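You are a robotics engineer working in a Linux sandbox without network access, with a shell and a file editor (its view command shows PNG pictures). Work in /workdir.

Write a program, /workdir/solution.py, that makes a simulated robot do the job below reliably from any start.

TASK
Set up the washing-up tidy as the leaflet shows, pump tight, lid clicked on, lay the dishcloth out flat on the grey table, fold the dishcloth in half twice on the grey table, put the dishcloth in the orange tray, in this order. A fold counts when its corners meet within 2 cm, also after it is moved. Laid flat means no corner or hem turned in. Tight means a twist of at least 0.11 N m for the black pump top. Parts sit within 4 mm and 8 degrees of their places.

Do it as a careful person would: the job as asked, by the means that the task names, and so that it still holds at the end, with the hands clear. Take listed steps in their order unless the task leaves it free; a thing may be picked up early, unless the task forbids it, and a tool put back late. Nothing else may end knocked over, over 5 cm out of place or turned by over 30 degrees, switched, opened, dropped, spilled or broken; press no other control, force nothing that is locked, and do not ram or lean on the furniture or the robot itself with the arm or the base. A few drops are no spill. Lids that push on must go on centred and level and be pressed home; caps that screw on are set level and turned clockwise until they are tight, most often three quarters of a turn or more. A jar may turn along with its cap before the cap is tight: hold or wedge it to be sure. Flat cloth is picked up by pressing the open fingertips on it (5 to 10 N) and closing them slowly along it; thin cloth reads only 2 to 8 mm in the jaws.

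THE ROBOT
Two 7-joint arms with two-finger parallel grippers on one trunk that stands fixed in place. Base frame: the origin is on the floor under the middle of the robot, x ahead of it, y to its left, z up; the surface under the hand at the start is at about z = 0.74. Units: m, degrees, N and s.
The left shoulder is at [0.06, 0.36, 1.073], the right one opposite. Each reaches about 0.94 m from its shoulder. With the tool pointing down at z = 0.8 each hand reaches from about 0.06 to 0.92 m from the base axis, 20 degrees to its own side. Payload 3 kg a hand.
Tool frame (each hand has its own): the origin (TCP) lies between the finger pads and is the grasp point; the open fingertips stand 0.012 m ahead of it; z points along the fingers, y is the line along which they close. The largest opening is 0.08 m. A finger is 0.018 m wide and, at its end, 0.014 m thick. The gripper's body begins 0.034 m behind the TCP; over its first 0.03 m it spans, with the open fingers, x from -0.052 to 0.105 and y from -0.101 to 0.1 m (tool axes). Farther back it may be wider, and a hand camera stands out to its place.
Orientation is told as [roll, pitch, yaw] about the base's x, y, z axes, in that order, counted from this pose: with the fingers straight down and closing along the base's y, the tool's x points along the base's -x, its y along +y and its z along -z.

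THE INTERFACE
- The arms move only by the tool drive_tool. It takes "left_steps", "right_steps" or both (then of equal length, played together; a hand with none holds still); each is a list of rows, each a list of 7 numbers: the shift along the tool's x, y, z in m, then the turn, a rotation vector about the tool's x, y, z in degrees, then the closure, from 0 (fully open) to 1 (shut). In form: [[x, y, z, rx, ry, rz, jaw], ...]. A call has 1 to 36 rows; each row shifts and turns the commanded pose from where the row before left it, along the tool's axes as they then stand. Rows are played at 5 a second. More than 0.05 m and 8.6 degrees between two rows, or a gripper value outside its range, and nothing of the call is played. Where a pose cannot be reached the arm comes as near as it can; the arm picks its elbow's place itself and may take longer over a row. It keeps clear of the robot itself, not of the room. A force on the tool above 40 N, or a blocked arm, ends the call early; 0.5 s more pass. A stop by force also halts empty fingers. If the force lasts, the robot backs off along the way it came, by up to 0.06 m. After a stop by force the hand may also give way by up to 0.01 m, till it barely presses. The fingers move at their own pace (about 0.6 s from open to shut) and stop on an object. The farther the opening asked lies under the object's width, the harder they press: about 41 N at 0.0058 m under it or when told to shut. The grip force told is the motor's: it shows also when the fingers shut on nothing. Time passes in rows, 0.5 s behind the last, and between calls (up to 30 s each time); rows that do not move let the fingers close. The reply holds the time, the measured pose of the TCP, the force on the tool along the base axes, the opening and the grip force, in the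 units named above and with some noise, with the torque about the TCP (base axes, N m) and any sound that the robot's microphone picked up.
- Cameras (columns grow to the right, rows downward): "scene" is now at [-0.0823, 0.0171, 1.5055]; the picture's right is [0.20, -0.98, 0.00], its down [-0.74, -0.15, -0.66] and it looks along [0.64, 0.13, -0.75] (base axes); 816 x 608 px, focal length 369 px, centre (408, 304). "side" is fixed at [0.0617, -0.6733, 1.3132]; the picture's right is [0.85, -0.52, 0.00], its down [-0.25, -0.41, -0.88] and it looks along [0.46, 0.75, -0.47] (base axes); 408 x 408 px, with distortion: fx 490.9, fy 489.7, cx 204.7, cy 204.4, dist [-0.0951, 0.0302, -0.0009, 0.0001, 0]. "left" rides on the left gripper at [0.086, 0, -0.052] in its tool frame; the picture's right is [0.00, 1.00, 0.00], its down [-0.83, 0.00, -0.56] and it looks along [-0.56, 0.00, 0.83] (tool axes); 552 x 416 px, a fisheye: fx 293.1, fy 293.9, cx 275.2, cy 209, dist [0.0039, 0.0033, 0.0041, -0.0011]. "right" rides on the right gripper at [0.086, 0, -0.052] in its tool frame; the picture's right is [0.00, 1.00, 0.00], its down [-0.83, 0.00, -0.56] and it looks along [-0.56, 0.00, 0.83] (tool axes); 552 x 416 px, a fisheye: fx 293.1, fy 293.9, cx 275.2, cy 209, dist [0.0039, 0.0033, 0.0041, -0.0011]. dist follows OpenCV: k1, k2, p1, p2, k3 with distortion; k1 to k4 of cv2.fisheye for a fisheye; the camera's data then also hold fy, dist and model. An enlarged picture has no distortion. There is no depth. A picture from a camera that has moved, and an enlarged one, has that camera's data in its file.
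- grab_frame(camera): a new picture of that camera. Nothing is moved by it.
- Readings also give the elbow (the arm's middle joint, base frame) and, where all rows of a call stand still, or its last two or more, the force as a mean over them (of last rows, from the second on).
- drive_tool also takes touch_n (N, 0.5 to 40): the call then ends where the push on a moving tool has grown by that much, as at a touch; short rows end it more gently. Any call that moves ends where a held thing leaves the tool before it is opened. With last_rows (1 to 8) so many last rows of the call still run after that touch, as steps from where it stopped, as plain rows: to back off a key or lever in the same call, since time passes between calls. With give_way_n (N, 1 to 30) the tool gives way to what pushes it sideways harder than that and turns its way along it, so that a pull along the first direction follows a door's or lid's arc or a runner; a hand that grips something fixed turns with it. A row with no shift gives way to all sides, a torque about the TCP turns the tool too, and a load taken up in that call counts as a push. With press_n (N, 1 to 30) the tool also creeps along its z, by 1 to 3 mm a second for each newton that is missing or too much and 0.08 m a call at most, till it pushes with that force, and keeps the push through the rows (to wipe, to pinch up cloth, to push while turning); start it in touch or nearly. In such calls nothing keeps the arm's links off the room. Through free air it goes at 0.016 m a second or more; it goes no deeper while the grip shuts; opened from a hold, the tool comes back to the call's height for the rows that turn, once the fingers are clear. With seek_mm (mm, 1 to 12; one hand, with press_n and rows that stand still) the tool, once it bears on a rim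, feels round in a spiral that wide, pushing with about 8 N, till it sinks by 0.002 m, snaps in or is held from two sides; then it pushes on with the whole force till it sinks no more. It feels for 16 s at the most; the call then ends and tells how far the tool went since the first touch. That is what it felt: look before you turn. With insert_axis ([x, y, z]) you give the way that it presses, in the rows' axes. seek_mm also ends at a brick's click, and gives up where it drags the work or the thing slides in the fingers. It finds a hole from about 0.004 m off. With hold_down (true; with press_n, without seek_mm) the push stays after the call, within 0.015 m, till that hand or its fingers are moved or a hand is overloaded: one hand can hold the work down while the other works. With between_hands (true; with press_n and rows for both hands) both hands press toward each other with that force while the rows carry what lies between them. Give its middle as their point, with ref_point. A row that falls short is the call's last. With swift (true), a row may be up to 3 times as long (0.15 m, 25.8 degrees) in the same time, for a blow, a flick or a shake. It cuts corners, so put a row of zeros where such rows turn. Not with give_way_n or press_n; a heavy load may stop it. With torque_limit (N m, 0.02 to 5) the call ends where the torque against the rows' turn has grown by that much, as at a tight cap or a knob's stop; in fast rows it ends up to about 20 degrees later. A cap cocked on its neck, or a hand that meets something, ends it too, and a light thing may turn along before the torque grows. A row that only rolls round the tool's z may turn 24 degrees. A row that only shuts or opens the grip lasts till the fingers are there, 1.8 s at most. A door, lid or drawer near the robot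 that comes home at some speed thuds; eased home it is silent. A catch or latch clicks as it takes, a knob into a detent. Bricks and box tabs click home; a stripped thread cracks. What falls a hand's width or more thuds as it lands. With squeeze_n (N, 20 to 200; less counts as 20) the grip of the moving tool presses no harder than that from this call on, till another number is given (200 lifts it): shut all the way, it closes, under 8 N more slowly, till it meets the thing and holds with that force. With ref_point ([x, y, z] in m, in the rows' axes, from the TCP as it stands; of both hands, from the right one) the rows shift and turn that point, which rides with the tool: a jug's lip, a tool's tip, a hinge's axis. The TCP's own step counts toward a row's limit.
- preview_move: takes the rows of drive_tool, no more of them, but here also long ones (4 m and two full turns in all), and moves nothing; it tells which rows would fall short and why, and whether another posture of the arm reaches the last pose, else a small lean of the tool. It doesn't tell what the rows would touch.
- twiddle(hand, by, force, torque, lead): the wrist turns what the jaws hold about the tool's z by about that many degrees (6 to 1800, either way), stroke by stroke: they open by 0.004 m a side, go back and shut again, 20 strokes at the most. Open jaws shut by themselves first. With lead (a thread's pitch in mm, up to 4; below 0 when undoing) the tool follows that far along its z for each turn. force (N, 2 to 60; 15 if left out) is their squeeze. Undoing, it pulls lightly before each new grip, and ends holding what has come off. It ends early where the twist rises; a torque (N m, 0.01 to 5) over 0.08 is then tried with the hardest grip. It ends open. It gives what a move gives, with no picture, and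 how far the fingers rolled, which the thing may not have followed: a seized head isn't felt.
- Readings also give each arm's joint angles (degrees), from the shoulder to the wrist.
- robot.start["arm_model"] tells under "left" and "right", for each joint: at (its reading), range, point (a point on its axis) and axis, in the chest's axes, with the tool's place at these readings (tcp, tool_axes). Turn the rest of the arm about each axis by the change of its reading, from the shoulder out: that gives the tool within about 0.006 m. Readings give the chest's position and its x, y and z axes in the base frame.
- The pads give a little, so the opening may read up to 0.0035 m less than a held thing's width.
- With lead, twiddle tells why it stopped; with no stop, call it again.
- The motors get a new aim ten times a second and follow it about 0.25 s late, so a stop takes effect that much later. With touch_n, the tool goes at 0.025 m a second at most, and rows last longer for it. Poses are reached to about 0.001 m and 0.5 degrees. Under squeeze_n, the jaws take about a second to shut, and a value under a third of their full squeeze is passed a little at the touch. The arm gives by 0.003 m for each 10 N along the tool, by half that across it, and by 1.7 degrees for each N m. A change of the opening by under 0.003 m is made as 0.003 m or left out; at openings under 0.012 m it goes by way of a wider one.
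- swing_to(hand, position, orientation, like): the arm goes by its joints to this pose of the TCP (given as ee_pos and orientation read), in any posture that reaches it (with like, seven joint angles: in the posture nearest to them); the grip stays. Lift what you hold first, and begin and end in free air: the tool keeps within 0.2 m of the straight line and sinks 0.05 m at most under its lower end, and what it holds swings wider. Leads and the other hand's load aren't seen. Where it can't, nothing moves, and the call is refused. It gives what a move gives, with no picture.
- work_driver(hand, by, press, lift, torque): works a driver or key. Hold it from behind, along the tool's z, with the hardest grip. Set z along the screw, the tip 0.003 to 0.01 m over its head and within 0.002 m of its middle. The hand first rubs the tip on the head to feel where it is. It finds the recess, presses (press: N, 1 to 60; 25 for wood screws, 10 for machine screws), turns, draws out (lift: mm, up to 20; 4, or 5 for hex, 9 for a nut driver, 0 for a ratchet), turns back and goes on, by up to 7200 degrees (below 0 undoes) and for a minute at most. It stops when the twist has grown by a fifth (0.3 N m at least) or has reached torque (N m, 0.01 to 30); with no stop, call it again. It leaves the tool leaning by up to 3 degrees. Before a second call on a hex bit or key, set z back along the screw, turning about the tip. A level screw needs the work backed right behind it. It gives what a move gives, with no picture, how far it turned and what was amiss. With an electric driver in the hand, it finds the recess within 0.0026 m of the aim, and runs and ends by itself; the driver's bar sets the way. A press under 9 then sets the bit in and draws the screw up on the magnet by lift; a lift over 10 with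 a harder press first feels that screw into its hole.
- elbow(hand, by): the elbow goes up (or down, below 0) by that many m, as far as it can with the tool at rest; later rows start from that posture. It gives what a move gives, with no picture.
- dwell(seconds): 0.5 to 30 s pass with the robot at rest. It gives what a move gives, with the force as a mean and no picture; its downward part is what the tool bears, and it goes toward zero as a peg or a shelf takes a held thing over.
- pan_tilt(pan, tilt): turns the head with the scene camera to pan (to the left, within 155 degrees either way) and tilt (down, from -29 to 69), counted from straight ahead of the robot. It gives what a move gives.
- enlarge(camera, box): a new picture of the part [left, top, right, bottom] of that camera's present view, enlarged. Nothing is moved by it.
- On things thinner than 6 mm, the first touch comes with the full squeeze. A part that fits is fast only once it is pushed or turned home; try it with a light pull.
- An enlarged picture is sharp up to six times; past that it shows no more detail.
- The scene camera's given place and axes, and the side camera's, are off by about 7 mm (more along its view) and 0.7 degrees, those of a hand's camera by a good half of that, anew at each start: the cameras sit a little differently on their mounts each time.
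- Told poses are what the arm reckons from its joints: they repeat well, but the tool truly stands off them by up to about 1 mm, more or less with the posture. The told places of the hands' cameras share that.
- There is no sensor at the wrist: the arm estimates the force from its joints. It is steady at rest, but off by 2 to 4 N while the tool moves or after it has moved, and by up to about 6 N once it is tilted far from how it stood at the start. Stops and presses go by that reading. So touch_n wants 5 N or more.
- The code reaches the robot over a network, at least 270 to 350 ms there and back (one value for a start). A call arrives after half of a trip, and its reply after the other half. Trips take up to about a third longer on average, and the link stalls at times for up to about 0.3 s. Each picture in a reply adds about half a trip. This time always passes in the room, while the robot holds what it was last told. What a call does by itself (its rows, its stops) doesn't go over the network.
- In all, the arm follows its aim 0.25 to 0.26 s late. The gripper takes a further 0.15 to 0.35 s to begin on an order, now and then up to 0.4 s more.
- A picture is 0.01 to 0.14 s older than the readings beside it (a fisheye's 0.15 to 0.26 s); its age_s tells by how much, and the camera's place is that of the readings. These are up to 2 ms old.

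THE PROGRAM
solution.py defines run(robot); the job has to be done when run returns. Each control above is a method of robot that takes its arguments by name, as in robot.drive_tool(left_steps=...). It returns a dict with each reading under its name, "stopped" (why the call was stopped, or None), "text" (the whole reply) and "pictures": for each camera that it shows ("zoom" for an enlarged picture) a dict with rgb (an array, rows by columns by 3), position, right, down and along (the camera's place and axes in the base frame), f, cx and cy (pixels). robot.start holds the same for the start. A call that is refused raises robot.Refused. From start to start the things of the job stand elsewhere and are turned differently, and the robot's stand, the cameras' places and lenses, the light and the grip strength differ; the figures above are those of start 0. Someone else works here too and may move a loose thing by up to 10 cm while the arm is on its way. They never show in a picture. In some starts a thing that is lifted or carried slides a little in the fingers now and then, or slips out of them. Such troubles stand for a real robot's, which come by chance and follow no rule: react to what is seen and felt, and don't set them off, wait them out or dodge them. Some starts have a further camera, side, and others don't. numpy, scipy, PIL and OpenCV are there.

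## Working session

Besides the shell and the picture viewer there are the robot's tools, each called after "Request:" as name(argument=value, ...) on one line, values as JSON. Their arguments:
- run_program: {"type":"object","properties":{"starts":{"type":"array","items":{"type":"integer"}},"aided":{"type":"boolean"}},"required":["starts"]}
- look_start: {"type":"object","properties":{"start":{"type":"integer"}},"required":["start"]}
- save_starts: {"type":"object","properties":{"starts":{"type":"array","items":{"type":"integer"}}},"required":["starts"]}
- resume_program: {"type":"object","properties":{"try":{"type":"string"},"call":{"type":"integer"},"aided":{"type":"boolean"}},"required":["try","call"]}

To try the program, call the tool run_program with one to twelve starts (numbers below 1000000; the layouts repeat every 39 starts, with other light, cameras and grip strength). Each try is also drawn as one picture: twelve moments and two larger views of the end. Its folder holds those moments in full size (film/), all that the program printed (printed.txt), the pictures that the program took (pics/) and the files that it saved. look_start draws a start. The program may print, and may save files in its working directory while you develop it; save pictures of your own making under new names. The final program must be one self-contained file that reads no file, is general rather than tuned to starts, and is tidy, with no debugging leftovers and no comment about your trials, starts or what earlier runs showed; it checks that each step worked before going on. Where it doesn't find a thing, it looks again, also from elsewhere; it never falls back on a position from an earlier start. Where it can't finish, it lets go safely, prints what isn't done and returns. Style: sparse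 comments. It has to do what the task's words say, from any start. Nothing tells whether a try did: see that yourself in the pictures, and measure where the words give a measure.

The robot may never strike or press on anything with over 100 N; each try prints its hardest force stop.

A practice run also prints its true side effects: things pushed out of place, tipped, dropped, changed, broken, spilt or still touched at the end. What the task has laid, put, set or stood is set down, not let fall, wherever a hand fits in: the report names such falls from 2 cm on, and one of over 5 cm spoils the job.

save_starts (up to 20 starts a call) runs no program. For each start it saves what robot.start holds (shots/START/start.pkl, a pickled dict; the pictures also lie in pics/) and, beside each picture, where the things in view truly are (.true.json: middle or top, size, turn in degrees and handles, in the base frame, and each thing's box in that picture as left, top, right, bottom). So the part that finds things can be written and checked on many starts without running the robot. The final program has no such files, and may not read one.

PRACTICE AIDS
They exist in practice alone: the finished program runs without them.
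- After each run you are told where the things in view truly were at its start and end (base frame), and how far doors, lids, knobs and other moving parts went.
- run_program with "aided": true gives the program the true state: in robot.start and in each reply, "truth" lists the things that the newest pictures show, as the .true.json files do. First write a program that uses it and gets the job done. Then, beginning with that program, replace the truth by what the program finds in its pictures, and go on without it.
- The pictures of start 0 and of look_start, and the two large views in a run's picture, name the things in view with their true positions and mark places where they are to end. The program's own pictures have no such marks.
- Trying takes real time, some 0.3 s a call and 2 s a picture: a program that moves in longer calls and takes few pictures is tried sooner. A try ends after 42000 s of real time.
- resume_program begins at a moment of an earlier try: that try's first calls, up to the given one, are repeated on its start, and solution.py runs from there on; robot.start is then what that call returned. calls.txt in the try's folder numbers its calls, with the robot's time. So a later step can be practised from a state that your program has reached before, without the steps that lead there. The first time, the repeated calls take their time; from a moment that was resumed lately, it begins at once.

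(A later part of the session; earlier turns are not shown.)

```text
            aside = station.above + 0.04 * unit(at_height(station.pos - middle, 0)) + 0.02 * UP
            q = hand.chain.approach(station.q, aside, station.axes, 5)
            if norm(hand.chain.pose(q)[0] - aside) < 0.001 and q[3] > 30:
                station = station._replace(above=aside, q=q)
            hand.swing([station], self.solids())
            p = pinches[hand]; log('   pinch', hand.name, p.pos, 'dir %.0f' % p.inward, np.array(holds[hand][1:]), 'yaw %.0f' % (bearing(-station.axes[:, 0])), np.round(hand.q))
        self.duet({h: [(s.above, s.axes), (at_height(s.pos, TABLE + 0.034 + self.thick), s.axes), (at_height(s.pos, TABLE + 0.026 + self.thick), s.axes)] for h, (s, *_) in holds.items()}, step=0.025)
        if force: self.bear({h: s.pos for h, (s, *_) in holds.items()}, force)
        else: self.duet({h: [(at_height(s.pos, TABLE + 0.0135 + self.thick + 0.009 * norm(h.axes[:2, 2])), s.axes)] for h, (s, *_) in holds.items()}, step=0.005)
        self.body.play({h: [(h.aim.pos, h.aim.axes, 1 - (0.014 + share * (p.opening - 0.014)) * (share > 0) / OPEN) for share in np.linspace(1, 0, 9)[1:]] for h, p in pinches.items()})
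        if any(h.gap > 0.012 for h in holds):
            self.body.play({h: h.path(count=2) for h in holds})
        log('   HELD', [(h.name[0], h.gap) for h in holds])
        return [h for h in holds if h.gap > 0.0012]
    thick = 0

    def bear(self, places, force):
        """Sets the fingertips down at these places till each hand bears on the table with about that force."""
        rest = {h: h.force[2] for h in places}
        heights = {h: TABLE + 0.0135 + 0.009 * norm(h.axes[:2, 2]) + self.thick - GIVE * force * 0.7 for h in places}
        for attempt in range(4):
            ways = {h: h.path(at_height(p, heights[h]), count=1 if attempt else 4) for h, p in places.items()}
            self.body.play({h: way + way[-1:] for h, way in ways.items()})
            missing = {h: force - (h.force[2] - rest[h] + (h.pos[2] - heights[h]) / GIVE) / 2 for h in places}
            log('   bear', [(round(h.force[2] - rest[h], 1), round((h.pos[2] - heights[h]) / GIVE, 1)) for h in places])
            if max(np.abs(list(missing.values()))) < 0.3 * force + 0.5:
                break
            heights = {h: heights[h] - GIVE * missing[h] for h in places}

    def follow(self, courses, **options):
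        return self.duet({h: [(p, cloth_axes(h, self.holds[h][1:], p, *rest)) for p, *rest in course]
                          for h, course in courses.items()}, **options)

    def duet(self, ways, step=0.03, turn=7.0, check=True, **options):
        paths = {hand: [] for hand in ways}
        for goals in zip(*ways.values()):
            starts = {hand: paths[hand][-1] if paths[hand] else hand.aim for hand in ways}
            count = max(len(hand.path(*goal, step, turn, start=starts[hand])) for hand, goal in zip(ways, goals))
            for hand, goal in zip(ways, goals):
                paths[hand] += hand.path(*goal, step, turn, count, starts[hand])
        Q = {}
        if check:
            S = {}
            for hand, poses in paths.items():
                q, fine = hand.chain.follow(hand.q, np.array([p[0] for p in poses]), np.array([p[1] for p in poses]))
                S[hand] = hand.spheres(q); Q[hand] = q[-1]
< truncated lines 295-362 >
...  arm = hand.side * unit(across) / 2
            lifts[hand] = [(middle - 0.03 * UP + arm * max(0.92 * span, 0.19), pinch.inward, 0)] + [
                (middle + s * (top - middle) + spin(s * wrap(90 - bearing(across)) * UP) @ arm * max(0.92 * span, 0.205), pinch.inward + s * turn, s) for s in np.linspace(0, 1, 9)[1:]]
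            out = vec(0, hand.side * (edge - sum(n.foot[1] for n in nips.values())) / 2, 0)
            courses[hand] = lifts[hand] + [(p + out, closing[hand], 1) for p in [top, *way, at_height(way[-1] + nips[hand].shift * heading(180 * (not away)), TABLE + 0.02)]]
        cost, holds = self.plan(pinches, courses)
        return cost + 4 * (not away), (pinches, holds, lifts, top, closing, away, nips, edge)

    def spread(self, plan, shaking):
        left, right = self.hands
        pinches, holds, lifts, top, closing, away, nips, edge = plan
        if len(self.pinch(pinches, holds, 8)) < 2:
            return self.give_up(pinches)
        if norm(left.pos - right.pos) < 0.19:
            self.duet({h: [(h.pos + 0.015 * UP, None)] for h in pinches}, check=False)
            if self.follow({h: lift[:1] for h, lift in lifts.items()}, step=0.005, touch_n=7)['stopped']:
                log('   TOO SHORT'); return self.give_up(pinches)
        else:
            self.follow({h: lift[:1] for h, lift in lifts.items()})
        self.follow({h: lift[1:] for h, lift in lifts.items()}, step=0.048, turn=8.4)
        if min(left.gap, right.gap) > 0.0008:
            self.duet({h: [(top + vec(0, 0.21 * h.side, 0), None)] for h in pinches}, step=0.0035, touch_n=5, check=False)
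        span = norm(left.pos - right.pos)
        log('   SPAN %.3f edge %.3f' % (span, span + sum(n.foot[1] for n in nips.values())), 'away' if away else 'toward')
        ahead = heading(180 * (not away))
        way = self.laying(sum(CLOTH) - edge - 0.022, 0.036, self.lane, 'edge' if away else 'toward')
        bar = lambda points, slack=0.002: {h: [(p + vec(0, (span / 2 - slack) * h.side, 0), closing[h], 1) for p in points] for h in pinches}
        for attempt in range(2):
            self.scene('hang')
            self.follow(bar(way), step=0.03)
            C, op = self.scene('laid')
            far = np.argsort(C @ ahead)[:2]
            if attempt or not shaking or op > 0.93 and abs(norm(C[far[0]] - C[far[1]]) - edge) < 0.012 and C[far, 2].max() < TABLE + 0.012: break
            self.follow(bar([at_height(way[-1] - 0.06 * ahead, TABLE + 0.15), top], 0.008), step=0.045)
            self.scene('hang0')
            self.shake(); log('   SHAKEN', left.gap, right.gap)
        self.bear({h: h.aim.pos for h in pinches}, 4)
        self.let_go({h: -nips[h].shift * heading(closing[h]) for h in pinches}, {h: nips[h].opening + 0.002 for h in pinches},
                    {h: 0.01 * ahead + vec(0, 0.003 * h.side, 0) for h in pinches})
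        self.rise(self.hands)
        return True

    def plan_drape(self, points, opening, way):
        """Pinches across the line through the two points, lifts, turns that line along y and follows the way."""
        plans, middle = [], np.mean(points, 0)
        for first, second in (points, points[::-1]):
            swing = wrap(90 - bearing(first - second))
            if abs(swing) > 115: continue
            high = at_height(middle, way[0][2])
            stops = [(at_height(middle, z), 0) for z in np.linspace(TABLE + 0.045, high[2], 3)[:2]] + [(high + s * (way[0] - high), s) for s in np.linspace(0, 1, 7)] + [(p, 1) for p in way[1:]]
            pinches = {h: Pinch(p, -swing, opening) for h, p in zip(self.hands, (first, second))}
            courses = {h: [(p + spin(s * swing * UP) @ (pinch.pos - middle), (s - 1) * swing, min(n / 8, 1)) for n, (p, s) in enumerate(stops)] for h, pinch in pinches.items()}
            cost, holds = self.plan(pinches, courses)
            plans.append((cost, pinches, holds, courses))
        log('   drape options', [round(p[0], 1) for p in plans])
        return min(plans, key=lambda p: p[0])

    def drape(self, tag, plan, force, least, shift, again=()):
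        cost, pinches, holds, courses = plan
        hands = list(pinches)
        self.pinch(pinches, holds, force)
        if min(h.gap for h in hands) < least:
            self.give_up(pinches); return False
        self.follow({h: c[:9] for h, c in courses.items()}, step=0.03)
        self.scene(tag + ' hang')
        self.follow({h: c[9:] for h, c in courses.items()}, step=0.02)
        self.scene(tag + ' laid')
        half = norm(hands[0].aim.pos - hands[1].aim.pos) / 2
        for name, way in again:
            bar = lambda points: {h: [(p + vec(0, half * h.side, 0), 0, 1) for p in points] for h in hands}
            self.follow(bar([at_height(hands[0].aim.pos / 2 + hands[1].aim.pos / 2 - vec(0.05, 0, 0), way[0][2]), way[0]]), step=0.035)
            if 'shake' in name: self.shake()
            self.follow(bar(way[1:]), step=0.02)
            self.scene(tag + ' laid ' + name)
        for h in hands: self.look(h)
        self.left_at = [at_height(h.pos, TABLE) for h in hands]
        if shift < 0:
            self.bear({h: h.aim.pos for h in hands}, 4)
        self.let_go({h: vec(abs(shift), 0, 0) for h in hands}, {h: 0.04 if shift < 0 else 0.03 for h in hands})
        self.rise(hands)
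        return True


def fake_quad(q, stage): return q


def spread_of(C): return norm(C[:, None] - C).max()


def hem_point(outline, start, toward, reach):
    """The place on the outline `reach` short of the point nearest `toward`, coming from `start`."""
    n = len(outline.edge)
    i, j = (norm((outline.edge - p)[:, :2]).argmin() for p in (start, toward))
    sense = 1 if (j - i) % n < n / 2 else -1
    arc = outline.edge[(i + sense * np.arange((sense * (j - i)) % n + 1)) % n]
    ok = np.flatnonzero((norm(arc - arc[-1]) > reach) & (norm(arc - arc[0]) < 0.225))
    if not len(ok): return None
    p = arc[ok[-1]]
    near = (outline.mask > 0) & (norm(outline.grid - p) < 0.018)
    return Tip(p, bearing(outline.grid[near].mean(0) - p), 0.5)


def gather_views(job, room):
    left, right = job.hands
    parts = np.mean([p.pos for n, p in room.things.items() if n not in ('tray', 'leaflet')], 0); parts[2] = TABLE
    heap = at_height(room.cloth[:, :3].mean(0), TABLE)
    for hand, centre, distance, leans, yaws in [(left, parts, 0.46, (0, 10), (0, -15, 15)), (left, parts, 0.4, (15, 5, 25), (90, 75, 105, 60)),
                                                (left, heap, 0.35, (20, 10), (-60, -45, -75)), (left, parts, 0.4, (10, 0), (-165, -150, -180, -135)),
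                                                (right, heap, 0.35, (20, 10), (60, 45, 75)), (right, heap, 0.35, (10, 0), (165, 150, 180, 135)), (right, heap, 0.35, (10, 0), (-60, -45, -75, -30))]:
        try: job.view(hand, centre, distance, leans, yaws)
        except Trouble as e: log('   no view', hand.name, yaws, e)


def run(robot):
    body, room = Body(robot), Room()
    eyes = TrueEyes(body, room)
    k = STARTS.index(start_no())
    try:
        job = Laundry(body, room)
        job.park(body.left); job.park(body.right); eyes.look('scene')
        gather_views(job, room)
        home = room.things['tray']
        job.slide_tray(upright((min(room.front + 0.45, 0.825) + 0.12, job.middle - 0.33, TABLE), 90))
        centre = room.cloth[:, :3].mean(0); room.cloth = np.zeros((0, 4))
        passes, tugs, swept = 0, 0, 0
        for attempt in range(11):
            outline = job.survey('pass%d' % attempt, centre if passes == 0 else None)
            C, op = cloth_truth()
            sheet = Sheet(outline) if op > 0.7 else None
            if sheet and sheet.misfit > 0.26: sheet = None
            off = norm((C - job.offset - sheet.place(CORNERS))[:, :2]) if sheet else np.ones(4)
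            z = C[:, 2] - TABLE - 0.001
            log('RESULT pass', passes, op, norm(C - np.roll(C, 1, 0)).round(3), 'z', (z * 1000).round(), *(['off', (off * 1000).round(), 'misfit %.3f' % sheet.misfit, (sheet.missing() * 1e6).round()] if sheet else []))
            raised = [i for i in range(4) if z[i] > 0.0045 and off[i] < 0.045]
            if op >= 0.94 and raised and swept < 2 and (swept == 0 or off[raised].max() > 0.012):
                for i in raised:
                    log('CHOSEN sweep', i, (k + swept) % 2)
                    p = sheet.place(CORNERS[i]); job.sweep(p + job.offset, bearing(sheet.place(CORNERS[i] + 0.04 * heading(45 + 90 * i)[:2]) - p), (k + swept) % 2)
                swept += 1
                continue
            if op >= 0.975 and off.max() < 0.012 or passes >= 3 and op >= 0.97 and off.max() < 0.02 or passes == 4 or attempt == 10: break
            clean = {}
            for i in range(4):
                near = [c for c in outline.corners if norm((C[i] - job.offset - c.pos)[:2]) < 0.012 and c.misfit < 0.21]
                if sheet and off[i] < 0.012:
                    clean[i] = Tip(at_height(C[i], TABLE), bearing(sheet.place(CORNERS[i] + 0.04 * heading(45 + 90 * i)[:2]) - sheet.place(CORNERS[i])), 0.08)
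                elif near and z[i] < 0.014:
                    clean[i] = Tip(at_height(C[i], TABLE), near[0].inward, near[0].misfit)
            log('   clean', {i: round(t.fill, 2) for i, t in clean.items()})
            if passes == 0 and tugs < 2 and (tugs == 0 or 2 not in clean):
                p = at_height(C[2], TABLE)
                near = (outline.mask > 0) & (norm(outline.grid + job.offset - p) < 0.025)
                out = unit(at_height(p - outline.centre, 0)) + (0.7 if k % 2 else 0.3) * unit(at_height(p - C[1], 0))
                log('CHOSEN tug', unit(out).round(2)); tugs += 1
                job.tug(p + 0.016 * unit(at_height(outline.grid[near].mean(0) + job.offset - p, 0)), (0.05 if k % 4 < 2 else 0.075) * unit(out))
                continue
            pairs = []
            for i in range(4):
                j = (i + 1) % 4; edge = CLOTH[i % 2]; nip = lambda n: 'bis' if n % 2 else 'cross'
                if i in clean and j in clean:
                    pairs.append((3 - 4 * clean[i].fill - 4 * clean[j].fill, [(clean[i], nip(i), i), (clean[j], nip(j), j)], edge))
                for a, b in ((i, j), (j, i)):
                    if a in clean and b not in clean and norm(C[a] - C[b]) > 0.13:
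                        for reach in (0.06, 0.03):
                            tip = hem_point(outline, C[a] - job.offset, C[b] - job.offset, reach)
                            if tip and norm(tip.pos - C[a]) > 0.13:
                                pairs.append((2 * norm(tip.pos - C[a]) - 4 * clean[a].fill, [(clean[a], nip(a), a), (tip._replace(pos=tip.pos + job.offset), 'hem', b)], edge)); break
            tips = outline.tips()
            for a in tips:
                for b in tips:
                    if norm(a.pos - b.pos) > 0.16 and a.pos[1] > b.pos[1]:
                        pairs.append((4 * norm(a.pos - b.pos) - 2.5, [(t._replace(pos=t.pos + job.offset), 'hem', None) for t in (a, b)], CLOTH[0]))
            pairs.sort(key=lambda p: -p[0])
            plans = []
            for score, ends, edge in pairs[:6]:
                for order in (ends, ends[::-1]):
                    cost, plan = job.plan_spread([e[0] for e in order], [NIPS[e[1]] for e in order], outline.centre, edge, 10 if sheet else 25)
                    if plan: log('   option', [e[1:] for e in order], 'score %.2f cost %.1f' % (score, cost))
                    if plan and plan[1]: plans.append((cost - 12 * score, [e[1:] for e in order], plan))
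                if plans and score < 1.5 + pairs[0][0] - 2.5 and min(p[0] for p in plans) + 12 * score < 15: break
            if not plans: raise Trouble('no pair')
            _, chosen, plan = min(plans, key=lambda p: p[0])
            log('CHOSEN', chosen, 'away' if plan[5] else 'toward')
            if job.spread(plan, k % 3 != 0): passes += 1; swept = 0
        if op < 0.9: return

        # fold 1
        for attempt in range(2):
            sheet = Sheet(outline)
            points = sheet.place([(0.02, 0.165), (0.255, 0.165)]) + job.offset
            way = lambda mode: job.laying(0.155, 0.022, job.lane, mode)
            if job.drape('f1', job.plan_drape(points, 0.058, way('edge')), 8, 0.0012, 0.016, [(m, way(m)) for m in ('ramp', 'edge')] if k % 4 == 0 else ()): break
            outline = job.survey('missed')
        else: return
        place = vec(job.near + 0.085, job.lane, TABLE)
        outline = job.survey('fold1', place, distance=0.38); C, op = cloth_truth()
        log('RESULT fold1', (norm(C[:, None] - C) + np.eye(4)).min(1).round(3), op, _LOG['truth']['dishcloth']['top_z'])

        # fold 2
        opening = [0.058, 0.066][k % 2]; force = 8
        y = job.middle - 0.105
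        for attempt in range(3):
            quad = fake_quad(outline.quad(), 1) + job.offset
            mids = (quad + np.roll(quad, -1, 0)) / 2
            a, b = mids[mids[:, 0].argmin()], mids[mids[:, 0].argmax()]
            u = unit(b - a)
            job.thick = 0.002
            way = lambda mode: job.laying(0.125, 0.024, y, mode)
            plan = job.plan_drape(np.array([a + 0.018 * u, b - 0.024 * u]), opening, way('edge'))
            again = [[('ramp', way('ramp')), ('edge', way('edge'))], [('edge', way('edge'))], []][k % 3]
            if job.drape('f2', plan, force, 0.0031 if attempt < 2 else 0.001, [0, 0, 0.016][k // 2 % 3], again): break
            outline = job.survey('missed', place, distance=0.38); opening = [0.07, 0.056][attempt % 2]; force = 11
        else: return
        place = vec(job.near + 0.07, y, TABLE)
        outline = job.survey('fold2', place, distance=0.34); C, op = cloth_truth()
        log('RESULT fold2', '%.3f' % spread_of(C), ((C - C.mean(0))[:, :2] * 1000).round().tolist(), op, _LOG['truth']['dishcloth']['top_z'])

        # carry
        rim, y = max(room.front + 0.02, 0.36), job.middle - 0.31
        job.slide_tray(upright((rim + 0.12, y, TABLE), 90))
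        job.thick = 0.005; job.ignored = ('tray',)
        way = [vec(rim + x, y, TABLE + h) for x, h in [(-0.045, 0.17), (-0.045, 0.133), (0.03, 0.13), (0.1, 0.085), (0.15, 0.042), (0.17, 0.028)]]
        for attempt in range(2):
            force, opening = [(0, 0.066), (6, 0.062)][(k + attempt) % 2]
            plan = job.plan_drape(np.array(job.left_at) + vec(0.002, 0, 0), opening, way)
            if job.drape('carry', plan, force, 0.0031 if attempt == 0 else 0.001, [0.016, -0.02][k // 2 % 2]): break
        job.survey('moved', room.things['tray'].pos, distance=0.34); C, op = cloth_truth()
        log('RESULT moved', '%.3f' % spread_of(C), ((C - C.mean(0))[:, :2] * 1000).round().tolist(), op, _LOG['truth']['dishcloth']['top_z'])
        job.slide_tray(home)
        job.survey('home', room.things['tray'].pos, distance=0.34); C, op = cloth_truth()
        log('RESULT home', '%.3f' % spread_of(C))
    except Trouble as e:
        log('TROUBLE', e); print('TROUBLE', e)


STARTS = [11, 15, 16, 14, 9, 0, 1, 2, 3, 10, 7, 8]
```

```bash
cd /workdir; cat src/a_core.py
```

```text
"""Sets up the washing-up tidy, lays the dishcloth flat, folds it twice and puts it in the tray."""
from collections import namedtuple

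import cv2
import numpy as np
from scipy import ndimage
from scipy.optimize import least_squares
from scipy.spatial.transform import Rotation

TABLE = 0.74
UP = np.array([0.0, 0.0, 1.0])
OPEN = 0.08
GIVE = 0.00045  # m per N that the arm yields downward


class Trouble(Exception):
    """A step did not work out."""


# ---------------------------------------------------------------- geometry

def vec(*parts):
    return np.hstack(parts).astype(float)


def norm(v):
    return np.linalg.norm(v, axis=-1)


def unit(v):
    return v / np.maximum(norm(v), 1e-12)[..., None]


def wrap(angle, period=360.0):
    return (angle + period / 2) % period - period / 2


def heading(angle):
    a = np.radians(angle)
    return np.stack([np.cos(a), np.sin(a), np.zeros_like(a)], -1)


def bearing(v):
    return np.degrees(np.arctan2(v[..., 1], v[..., 0]))


def at_height(p, z):
    return vec(p[:2], z)


def spin(rotvec):
    return Rotation.from_rotvec(rotvec, degrees=True).as_matrix()


def spin_of(matrix):
    return Rotation.from_matrix(matrix).as_rotvec(degrees=True)


def tool_axes(yaw, pitch=0.0, roll=0.0):
    return Rotation.from_euler('xyz', [roll, pitch, yaw], degrees=True).as_matrix() * [-1, 1, -1]


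def apply(matrix, v):
    return (matrix @ v[..., None])[..., 0]


def lattice(*ranges):
    return np.stack(np.meshgrid(*ranges, indexing='ij'), -1).reshape(-1, len(ranges))


def balls(points, radius=0.0):
    points = np.atleast_2d(points)
    return np.c_[points, np.full(len(points), radius)]


# ---------------------------------------------------------------- obstacles

def box(centre, size, axes=np.eye(3)):
    def distance(points):
        d = np.abs((points - centre) @ axes) - np.asarray(size) / 2
        return norm(np.maximum(d, 0)) + np.minimum(d.max(-1), 0)
    return distance


def cylinder(foot, axis, radius, low, high):
    def distance(points):
        d = points - foot
        along = d @ axis
        across = np.sqrt(np.maximum((d * d).sum(-1) - along ** 2, 0)) - radius
        beyond = np.maximum(low - along, along - high)
        return np.hypot(np.maximum(across, 0), np.maximum(beyond, 0)) + np.minimum(np.maximum(across, beyond), 0)
    return distance


def half_space(point, normal):
    return lambda points: (points - point) @ normal


def cluster(spheres):
    def distance(points):
        squares = (points ** 2).sum(-1)[..., None] - 2 * points @ spheres[:, :3].T + (spheres[:, :3] ** 2).sum(-1)
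        return (np.sqrt(np.maximum(squares, 0)) - spheres[:, 3]).min(-1)
    return distance


def clearance(solids, spheres):
    """Least distance of each set of spheres (..., n, 4) from the solids."""
    least = np.full(spheres.shape[:-2], 1.0)
    for solid in solids:
        least = np.minimum(least, (solid(spheres[..., :3]) - spheres[..., 3]).min(-1))
    return least


def separation(first, second):
    """Least distance between two sets of spheres (..., n, 4)."""
    a, b = first[..., :3], second[..., :3]
    squares = (a ** 2).sum(-1)[..., :, None] - 2 * a @ np.swapaxes(b, -1, -2) + (b ** 2).sum(-1)[..., None, :]
    return (np.sqrt(np.maximum(squares, 0)) - first[..., :, None, 3] - second[..., None, :, 3]).min((-1, -2))


def carried(spheres, pos, axes):
    centres = spheres[:, :3] @ np.swapaxes(axes, -1, -2) + pos[..., None, :]
    return np.concatenate([centres, np.broadcast_to(spheres[:, 3:], centres.shape[:-1] + (1,))], -1)


def finger_spheres(gap):
    outline = [(0, 0.012), (0.014, 0.012), (0, -0.002), (0.016, -0.002), (0.021, -0.014), (0.027, -0.027)]
    return balls([(x, side * (gap / 2 + y), z) for side in (-1, 1) for x in (-0.009, 0, 0.009) for y, z in outline])


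PALM = np.vstack([
    balls(lattice([-0.012, 0.012], np.linspace(-0.093, 0.093, 15), [-0.043]), 0.009),
    balls(lattice([0], np.linspace(-0.082, 0.082, 7), [-0.062, -0.09]), 0.022),
    balls(lattice([-0.043], [-0.008, 0.008], [-0.051, -0.073]), 0.01),
    balls([(0.094, 0, -0.062)], 0.021),
    balls(np.linspace((0.03, 0, -0.09), (0.075, 0, -0.07), 5), 0.009),
    balls(lattice([0], [0], [-0.125, -0.155, -0.2]), 0.046),
    balls(lattice([0], [-0.075, 0.075], [-0.13]), 0.026)])
HULL = np.vstack([PALM[PALM[:, 3] > 0.02], balls(lattice([0], [-0.035, 0, 0.035], [-0.012]), 0.025), balls((-0.038, 0, -0.062), 0.019)])


# ---------------------------------------------------------------- kinematics

class Chain:
    """Kinematics of one arm, for many postures at once (angles in degrees)."""

    def __init__(self, model, chest, chest_axes, side):
        frame = np.array(chest_axes, float).T
        self.at = np.array(model['at'], float)
        self.low, self.high = np.array(model['range'], float).T
        self.points = np.array(model['point']) @ frame.T + chest
        self.axes = unit(np.array(model['axis']) @ frame.T)
        self.tcp = frame @ model['tcp'] + chest
        self.tool = Rotation.from_matrix(frame @ np.array(model['tool_axes']).T).as_matrix()
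        shoulder, _, upper, elbow, wrist, _, last = self.points
        ahead = self.axes[4] * np.sign(self.axes[4] @ (wrist - elbow))
        inward = -side * self.axes[5]
        self.flesh = {
            2: np.vstack([balls(np.linspace(shoulder, upper, 4)[1:], 0.075), balls(elbow + side * 0.05 * self.axes[3], 0.066)]),
            3: np.vstack([balls(elbow - side * 0.05 * self.axes[3], 0.066), balls(wrist - 0.37 * ahead, 0.07)]),
            4: np.vstack([balls([wrist - d * ahead for d in (0.3, 0.24)], 0.064),
                          balls([wrist - d * ahead + s * inward for d, s in ((0.18, 0.04), (0.12, 0.07), (0.06, 0.08), (0, 0.07))], 0.052)]),
            5: np.vstack([balls(wrist, 0.056), balls(last - 0.045 * self.tool[:, 2], 0.05)])}

    def links(self, q):
        turn, shift, frames = np.eye(3), np.zeros(3), []
        for i in range(7):
            a = np.radians(q[..., i] - self.at[i])[..., None, None]
            k = np.cross(np.eye(3), self.axes[i])
            step = np.eye(3) + np.sin(a) * k + (1 - np.cos(a)) * (k @ k)
            shift = shift + apply(turn, self.points[i] - step @ self.points[i])
            turn = turn @ step
            frames.append((turn, shift))
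        return frames

    def pose(self, q):
        turn, shift = self.links(q)[-1]
        return turn @ self.tcp + shift, turn @ self.tool

    def spheres(self, q):
        frames = self.links(q)
        return np.concatenate([carried(s, frames[i][1], frames[i][0]) for i, s in self.flesh.items()], -2)

    def approach(self, q, pos, axes, rounds, swivel=None):
        """Least joint motion toward the pose; with swivel, the elbow goes that far out of the arm's upright plane."""
        for _ in range(rounds):
            frames = self.links(q)
            points = np.stack([turn @ p + shift for (turn, shift), p in zip(frames, self.points)], -2)
            hinges = np.stack([turn @ a for (turn, _), a in zip(frames, self.axes)], -2)
            turn, shift = frames[-1]
            now = turn @ self.tcp + shift
            twist = 0.5 * np.cross(turn @ self.tool, axes, axis=-2).sum(-1)
            error = np.concatenate([pos - now, 0.3 * twist], -1)
            slope = np.concatenate([np.cross(hinges, now[..., None, :] - points), 0.3 * hinges], -1)
            if swivel is not None:
                across = unit(np.cross(UP, points[..., 4, :] - self.points[0]))
                out = ((points[..., 3, :] - self.points[0]) * across).sum(-1)
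                lever = (np.cross(hinges, points[..., 3:4, :] - points) * across[..., None, :]).sum(-1) * (np.arange(7) < 3)
                error = np.concatenate([error, 0.3 * (swivel - out)[..., None]], -1)
                slope = np.concatenate([slope, 0.3 * lever[..., None]], -1)
            damped = np.swapaxes(slope, -1, -2) @ slope + 2e-5 * np.eye(error.shape[-1])
            step = np.degrees(slope @ np.linalg.solve(damped, error[..., None]))[..., 0]
            q = q + step / np.maximum(np.abs(step).max(-1, keepdims=True) / 25, 1)
        return q

    def solve(self, pos, axes, swivel):
        wrist = pos - 0.207 * axes[..., 2] - self.points[0]
        q = np.zeros(pos.shape[:-1] + (7,)) + [0, 0, 0, 120, 0, 60, 0]
        q[..., 0] = bearing(wrist) * self.axes[0, 2]
        q[..., 1] = np.interp(norm(wrist[..., :2]), [0.3, 0.55, 0.8], [-35, 5, 65])
        q[..., 3] = np.interp(norm(wrist), [0.3, 0.55, 0.8], [165, 125, 45])
        for _ in range(2):
            turn, _ = self.links(q)[-1]
            now = turn @ self.tool
            rest = np.swapaxes(now, -1, -2) @ axes
            roll = np.degrees(np.arctan2(rest[..., 1, 0] - rest[..., 0, 1], rest[..., 0, 0] + rest[..., 1, 1]))
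            q[..., 6] += roll * np.sign(self.axes[6] @ self.tool[:, 2])
            q = self.approach(q, pos, axes, 9, swivel)
        middle = (self.low + self.high) / 2
        return self.approach(middle + wrap(q - middle), pos, axes, 3)

    def follow(self, q, positions, axes):
        """Postures along a path (first index), and for each step whether the arm gets there in comfort."""
        path = []
        for p, a in zip(positions, axes):
            q = self.approach(q, p, a, 3)
            path.append(q)
        path = np.array(path)
        p, a = self.pose(path)
        reached = (norm(p - positions) < 0.001) & (np.abs(a - axes).max((-1, -2)) < 0.01)
        return path, reached & (self.leeway(path) > 3) & (path[..., 3] > 30)

    def leeway(self, q):
        return np.minimum(q - self.low, self.high - q).min(-1)


# ---------------------------------------------------------------- the robot

Pose = namedtuple('Pose', 'pos axes')
Station = namedtuple('Station', 'cost pos axes above q room tag')


class Hand:
    def __init__(self, body, name, side):
        start = body.robot.start
        self.body, self.name, self.side = body, name, side
        self.chain = Chain(start['arm_model'][name], np.array(start['chest position']), start['chest axes'], side)
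        self.load = np.zeros((0, 4))
        self.read(start)
        self.aim = Pose(self.pos, self.axes)
        self.jaw = 1.0 if start[name + '_grasp_force'] > 5 else float(np.clip(1 - self.gap / OPEN, 0, 1))

    def read(self, reply):
        if self.name + '_ee_pos' in reply:
            self.pos, angles, self.force, self.torque, self.q = (
                np.array(reply[f'{self.name}_{key}'], float) for key in ('ee_pos', 'orientation', 'ft_force', 'ft_torque', 'joint angles'))
            self.axes = tool_axes(*angles[::-1])
            self.gap = reply[self.name + '_finger_gap']

    @property
    def other(self):
        return self.body.right if self.side > 0 else self.body.left

    def spheres(self, q, load=None):
        load = self.load if load is None else load
        own = np.vstack([PALM, finger_spheres(self.gap), load])
        return np.concatenate([self.chain.spheres(q), carried(own, *self.chain.pose(q))], -2)

    def hull(self, q):
        return np.concatenate([self.chain.spheres(q), carried(HULL, *self.chain.pose(q))], -2)

    def bulk(self):
        return cluster(self.hull(self.q))

    def stations(self, options, solids, gap, rise, margin=0.003, load=None, near=(), alone=False, keep=40):
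        """Ranks tool poses (pos, axes, cost, tag) that can be reached straight down from `rise` above.

        The solids in `near` only have to clear the palm and the arm.
        """
        pos, axes, cost = (np.array([o[i] for o in options], float) for i in range(3))
        fingers = finger_spheres(gap) if load is None else np.vstack([finger_spheres(gap), load])
        solids, near, mate = list(solids), list(near), [] if alone else [self.other.bulk()]
        room = clearance(solids + near, carried(PALM, pos, axes))
        for share in (0, 0.15, 0.4, 1):
            ok = room > margin
            lifted = pos[ok] + share * rise * UP
            room[ok] = np.minimum(room[ok], clearance(solids, carried(fingers, lifted, axes[ok])))
            if share:
                room[ok] = np.minimum(room[ok], clearance(solids + near, carried(PALM, lifted, axes[ok])))
        wrist = norm(pos - 0.207 * axes[..., 2] - self.chain.points[0])
        usable = np.flatnonzero((room > margin) & (wrist < 0.81))
        order = usable[np.argsort((cost + crowding(room))[usable])]
        found = []
        for first in range(0, len(order), keep):
            swivels = -self.side * np.array([0, 0.07, 0.15, -0.07])
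            index = np.repeat(order[first:first + keep], len(swivels))
            swivel = np.tile(swivels, len(index) // len(swivels))
            heights = np.linspace(0, rise, 2 + int(rise / 0.03))[:, None, None] * UP
            q = self.chain.solve(pos[index], axes[index], swivel)
            path, fine = self.chain.follow(q, pos[index] + heights, np.broadcast_to(axes[index], (len(heights),) + axes[index].shape))
            arm_room = clearance(solids + near + mate, self.chain.spheres(path)).min(0)
            hand_room = clearance(mate, carried(PALM, pos[index] + heights, axes[index])).min(0)
            strain = (np.maximum(15 - self.chain.leeway(path).min(0), 0) / 10 + np.maximum(12 - np.abs(path[..., 5]).min(0), 0) / 6
                      + np.maximum(45 - path[..., 3].min(0), 0) / 15 + np.abs(path[-1] - self.q).max(-1) / 300 + (q[:, 2] / 90) ** 2)
            total = cost[index] + crowding(room[index]) + crowding(np.minimum(arm_room, hand_room) / 2) + strain
            for k in np.flatnonzero(fine.all(0) & (arm_room > margin + 0.003) & (hand_room > 0.01)):
                i = index[k]
                found.append(Station(total[k], pos[i], axes[i], pos[i] + rise * UP, path[-1, k], room[i], options[i][3]))
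            if len(found) > 5:
                break
        return sorted(found, key=lambda s: s.cost)

    def swing_room(self, start, end, solids, level):
        """Clearance of a move by the joints, or -1 if it strays or tips what is held."""
        q = np.linspace(start, end, 3 + int(np.abs(end - start).max() / 4))
        pos, axes = self.chain.pose(q)
        line = np.linspace(pos[0], pos[-1], 20)
        stray = norm(pos[:, None] - line).min(1).max() > 0.17 or pos[:, 2].min() < min(pos[0, 2], pos[-1, 2]) - 0.04
        if stray or (level and (axes[:, 2] @ axes[0, 2]).min() < np.cos(np.radians(level))):
            return -1
        room = clearance(solids, self.spheres(q))
        needed = np.minimum(np.minimum(room[0] + 0.002 * np.arange(len(q)), room[-1] + 0.002 * np.arange(len(q))[::-1]) - 0.003, 0.025)
        return (room - needed).min()

    def route(self, goal, solids, level=None):
        solids = list(solids) + [self.other.bulk()]
        if self.swing_room(self.q, goal, solids, level) > 0:
            return [goal]
        (start_pos, start_axes), (end_pos, end_axes) = self.chain.pose(self.q), self.chain.pose(goal)
        random = np.random.default_rng(0)
        for attempt in range(60):
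            count = 1 + attempt % 3
            shares = (np.arange(count) + random.uniform(0.2, 0.8, count) if attempt > 2 else np.arange(count) + 0.5) / count
            q = self.q + shares[:, None] * (goal - self.q)
            pos = start_pos + shares[:, None] * (end_pos - start_pos)
            pos = pos + [0, -0.03 * self.side, 0.03] + random.uniform(-1, 1, (count, 3)) * min(0.004 * attempt, 0.12) + 0.002 * attempt * UP
            axes = self.chain.pose(q)[1]
            if level:
                lean = np.cross(apply(axes, start_axes[2]), UP)
                axes = spin(np.degrees(np.arcsin(np.clip(norm(lean), 0, 1)))[:, None] * unit(lean)) @ axes
            q = self.chain.approach(q, pos, axes, 8)
            stops = [self.q, *q, goal]
            if self.chain.leeway(q).min() > 3 and all(self.swing_room(a, b, solids, level) > 0 for a, b in zip(stops, stops[1:])):
                return stops[1:]
        return None

    def swing(self, stations, solids, level=None):
        """Goes above the first of the stations to which there is a free way."""
        for station in stations[:8]:
            route = self.route(station.q, solids, level)
            if route is None:
                continue
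            try:
                for q in route:
                    pos, axes = (station.above, station.axes) if q is route[-1] else self.chain.pose(q)
                    angles = Rotation.from_matrix(axes * [-1, 1, -1]).as_euler('xyz', degrees=True)
                    reply = self.body.call('swing_to', hand=self.name, position=pos.tolist(), orientation=angles.tolist(), like=q.tolist())
                    self.aim = Pose(self.pos, self.axes) if reply['stopped'] else Pose(pos, axes)
                    if reply['stopped']:
                        raise Trouble(f'the {self.name} arm was stopped: {reply["stopped"]}')
                return station
            except self.body.robot.Refused as e:
                log('   REFUSED', e)  #DEV
                continue
        raise Trouble(f'there is no free way for the {self.name} arm')

    def rows(self, poses):
        rows = []
        for pos, axes, jaw in poses:
            rows.append([*((pos - self.aim.pos) @ self.aim.axes).tolist(), *spin_of(self.aim.axes.T @ axes).tolist(), float(jaw)])
            self.aim, self.jaw = Pose(pos, axes), float(jaw)
        return rows

    def resync(self, stopped, pressed):
        """Rows count from the commanded pose, which stops and presses shift."""
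        if stopped:
            self.aim = Pose(self.pos, self.axes)
        elif pressed:
            self.aim = Pose(self.pos - GIVE * self.force[2] * UP, self.aim.axes)
        elif norm(self.force) < 7 and (norm(self.aim.pos - self.pos) > 0.005 or norm(spin_of(self.aim.axes @ self.axes.T)) > 1.5):
            self.aim = Pose(self.pos, self.axes)

    def path(self, pos=None, axes=None, step=0.03, turn=7.0, count=1, start=None):
        start = start or self.aim
        shift = np.zeros(3) if pos is None else pos - start[0]
        rotvec = np.zeros(3) if axes is None else spin_of(axes @ start[1].T)
        count = int(max(count, np.ceil(norm(shift) / step), np.ceil(norm(rotvec) / turn)))
        return [(start[0] + s * shift, spin(s * rotvec) @ start[1], self.jaw) for s in np.arange(1, count + 1) / count]

    def move(self, pos=None, axes=None, step=0.03, turn=7.0, count=1, **options):
        return self.body.play({self: self.path(pos, axes, step, turn, count)}, **options)

    def set_gap(self, gap, **options):
        self.jaw = float(np.clip(1 - gap / OPEN, 0, 1))
        return self.move(**options)

    def press(self, force, rows, **options):
        return self.move(count=rows, press_n=force, insert_axis=(-UP @ self.axes).tolist(), **options)


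def crowding(room):
    return 3 * np.exp(-np.maximum(room, 0) / 0.007)


class Body:
    def __init__(self, robot):
        self.robot = robot
        self.left, self.right = Hand(self, 'left', 1), Hand(self, 'right', -1)

    def call(self, control, **arguments):
        reply = getattr(self.robot, control)(**arguments)
        self.left.read(reply)
        self.right.read(reply)
        trace(self, control, arguments, reply)  #DEV
        return reply

    def play(self, paths, **options):
        rows = {hand.name + '_steps': hand.rows(poses) for hand, poses in paths.items()}
        for first in range(0, len(next(iter(rows.values()))), 36):
            reply = self.call('drive_tool', **{key: r[first:first + 36] for key, r in rows.items()}, **options)
            if reply['stopped']:
                break
        for hand in paths:
            hand.resync(reply['stopped'], 'press_n' in options)
        return reply
```

```bash
cd /workdir; sed -n 195,290p dev/cl3.py
```

```text
        """Sets the fingertips down at these places till each hand bears on the table with about that force."""
        rest = {h: h.force[2] for h in places}
        heights = {h: TABLE + 0.0135 + 0.009 * norm(h.axes[:2, 2]) + self.thick - GIVE * force * 0.7 for h in places}
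        for attempt in range(4):
            ways = {h: h.path(at_height(p, heights[h]), count=1 if attempt else 4) for h, p in places.items()}
            self.body.play({h: way + way[-1:] for h, way in ways.items()})
            missing = {h: force - (h.force[2] - rest[h] + (h.pos[2] - heights[h]) / GIVE) / 2 for h in places}
            log('   bear', [(round(h.force[2] - rest[h], 1), round((h.pos[2] - heights[h]) / GIVE, 1)) for h in places])
            if max(np.abs(list(missing.values()))) < 0.3 * force + 0.5:
                break
            heights = {h: heights[h] - GIVE * missing[h] for h in places}

    def follow(self, courses, **options):
        return self.duet({h: [(p, cloth_axes(h, self.holds[h][1:], p, *rest)) for p, *rest in course]
                          for h, course in courses.items()}, **options)

    def duet(self, ways, step=0.03, turn=7.0, check=True, **options):
        paths = {hand: [] for hand in ways}
        for goals in zip(*ways.values()):
            starts = {hand: paths[hand][-1] if paths[hand] else hand.aim for hand in ways}
            count = max(len(hand.path(*goal, step, turn, start=starts[hand])) for hand, goal in zip(ways, goals))
            for hand, goal in zip(ways, goals):
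                paths[hand] += hand.path(*goal, step, turn, count, starts[hand])
        Q = {}
        if check:
            S = {}
            for hand, poses in paths.items():
                q, fine = hand.chain.follow(hand.q, np.array([p[0] for p in poses]), np.array([p[1] for p in poses]))
                S[hand] = hand.spheres(q); Q[hand] = q[-1]
                room = clearance(self.solids()[1:], S[hand]).min()
                if not fine.all() or room < 0.005: log('   WARN', hand.name, 'fine %.2f' % fine.mean(), 'room %.3f' % room, np.round(q[-1]))
            if len(S) == 2:
                gap = min(clearance([cluster(a)], b) for a, b in zip(*S.values()))
                if gap < 0.01: log('   WARN hands %.3f' % gap)
        reply = self.body.play(paths, **options)
        for h, q in Q.items():
            if np.abs(q - h.q).max() > 6 and not reply['stopped']: log('   DRIFT', h.name, np.round(q), np.round(h.q))
        return reply

    def let_go(self, shifts, openings, pulls=None):
        """Opens by degrees while each hand shifts, so that the finger on the cloth's side stays where it is."""
        shares = np.linspace(0, 1, 6)
        paths = {h: [(h.aim.pos + lagging * shift, h.aim.axes, 1 - max(share * openings[h], 0.014) / OPEN)
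                     for lagging, share in zip(shares, [*shares[1:], 1])] for h, shift in shifts.items()}
        if pulls:
            for h, path in paths.items():
                path += [(path[-1][0] + s * pulls[h], *path[-1][1:]) for s in np.linspace(0, 1, 5)]
        self.body.play(paths)

    def rise(self, hands):
        middle = np.mean([h.aim.pos for h in hands], 0)
        self.duet({h: [(at_height(h.aim.pos, max(h.aim.pos[2] + 0.02, TABLE + 0.06)), None),
                       (at_height(h.aim.pos + 0.02 * unit(h.aim.pos - middle), max(h.aim.pos[2] + 0.04, TABLE + 0.11)), None)] for h in hands}, check=False)

    def give_up(self, pinches):
        self.let_go({h: np.zeros(3) for h in pinches}, {h: p.opening for h, p in pinches.items()}); self.rise(list(pinches))

    def laying(self, drop, low, y, mode):
        """Way of the hands that lays down what hangs `drop` below them."""
        front, near = self.room.front, self.near
        if mode == 'edge':
            back, end, sunk = front - (0.06 if front > 0.28 else 0.04), near + drop + 0.005, np.clip(0.4 * drop, 0.065, 0.12)
            profile = [(back, drop + 0.06), (back, sunk), (front + 0.03, sunk - 0.005), (end - 0.04, low + 0.015), (end, low)]
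        elif mode == 'ramp':
            back, end = near - 0.05, near + drop + 0.05
            profile = [(back, drop + 0.06), (back, drop + 0.035), (back + 0.12, drop - 0.025), (end - 0.03, low + 0.015), (end, low)]
        else:
            back, end = min(front + 0.44, 0.81, near + drop + 0.13), near + 0.02
            profile = [(back, drop + 0.06), (back, drop + 0.025), (back - 0.07, drop - 0.02), (end + 0.04, low + 0.03), (end, low)]
        corners = np.array([vec(x, y, TABLE + h) for x, h in profile])
        return [corners[0]] + [p for a, b in zip(corners, corners[1:]) for p in np.linspace(a, b, 2 + int(norm(b - a) / 0.09))[1:]]

    def shake(self):
        shifts = [0.07, -0.07] * 3 + [0, 0, 0]
        self.body.play({h: [(h.aim.pos + vec(s, 0, 0), h.aim.axes, h.jaw) for s in shifts] for h in self.hands}, swift=True)

    def plan_spread(self, tips, nips, centre, edge, slack):
        left, right = self.hands
        across = at_height(tips[0].pos - tips[1].pos, 0)
        swing = wrap(90 - bearing(across))
        if abs(swing) > 115:
            return 99, None
        away = (centre - tips[0].pos) @ np.cross(across, UP) < 0
        nips, pinches, senses = dict(zip(self.hands, nips)), {}, {}
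        for hand, tip in zip(self.hands, tips):
            nip, senses[hand] = nips[hand], hand.side * (1 if away else -1)
            down = tip.inward - nip.bias * senses[hand]
            pinches[hand] = Pinch(tip.pos + nip.down * heading(down) + nip.along * heading(down + 90 * senses[hand]), down + senses[hand] * nip.angle, nip.opening, slack)
        across = pinches[left].pos - pinches[right].pos
        middle, span = at_height(pinches[right].pos + across / 2, TABLE + 0.1), norm(across)
        way = self.laying(sum(CLOTH) - edge - 0.022, 0.036, self.lane, 'edge' if away else 'toward')
        top = vec(np.clip(middle[0] - 0.1 * away, self.near + 0.08, 0.62), self.lane, 1.11)
        closing, lifts, courses = {}, {}, {}
        for hand, pinch in pinches.items():
            turn = swing + wrap(180 * away + senses[hand] * nips[hand].angle - pinch.inward - swing)
            closing[hand] = pinch.inward + turn
```

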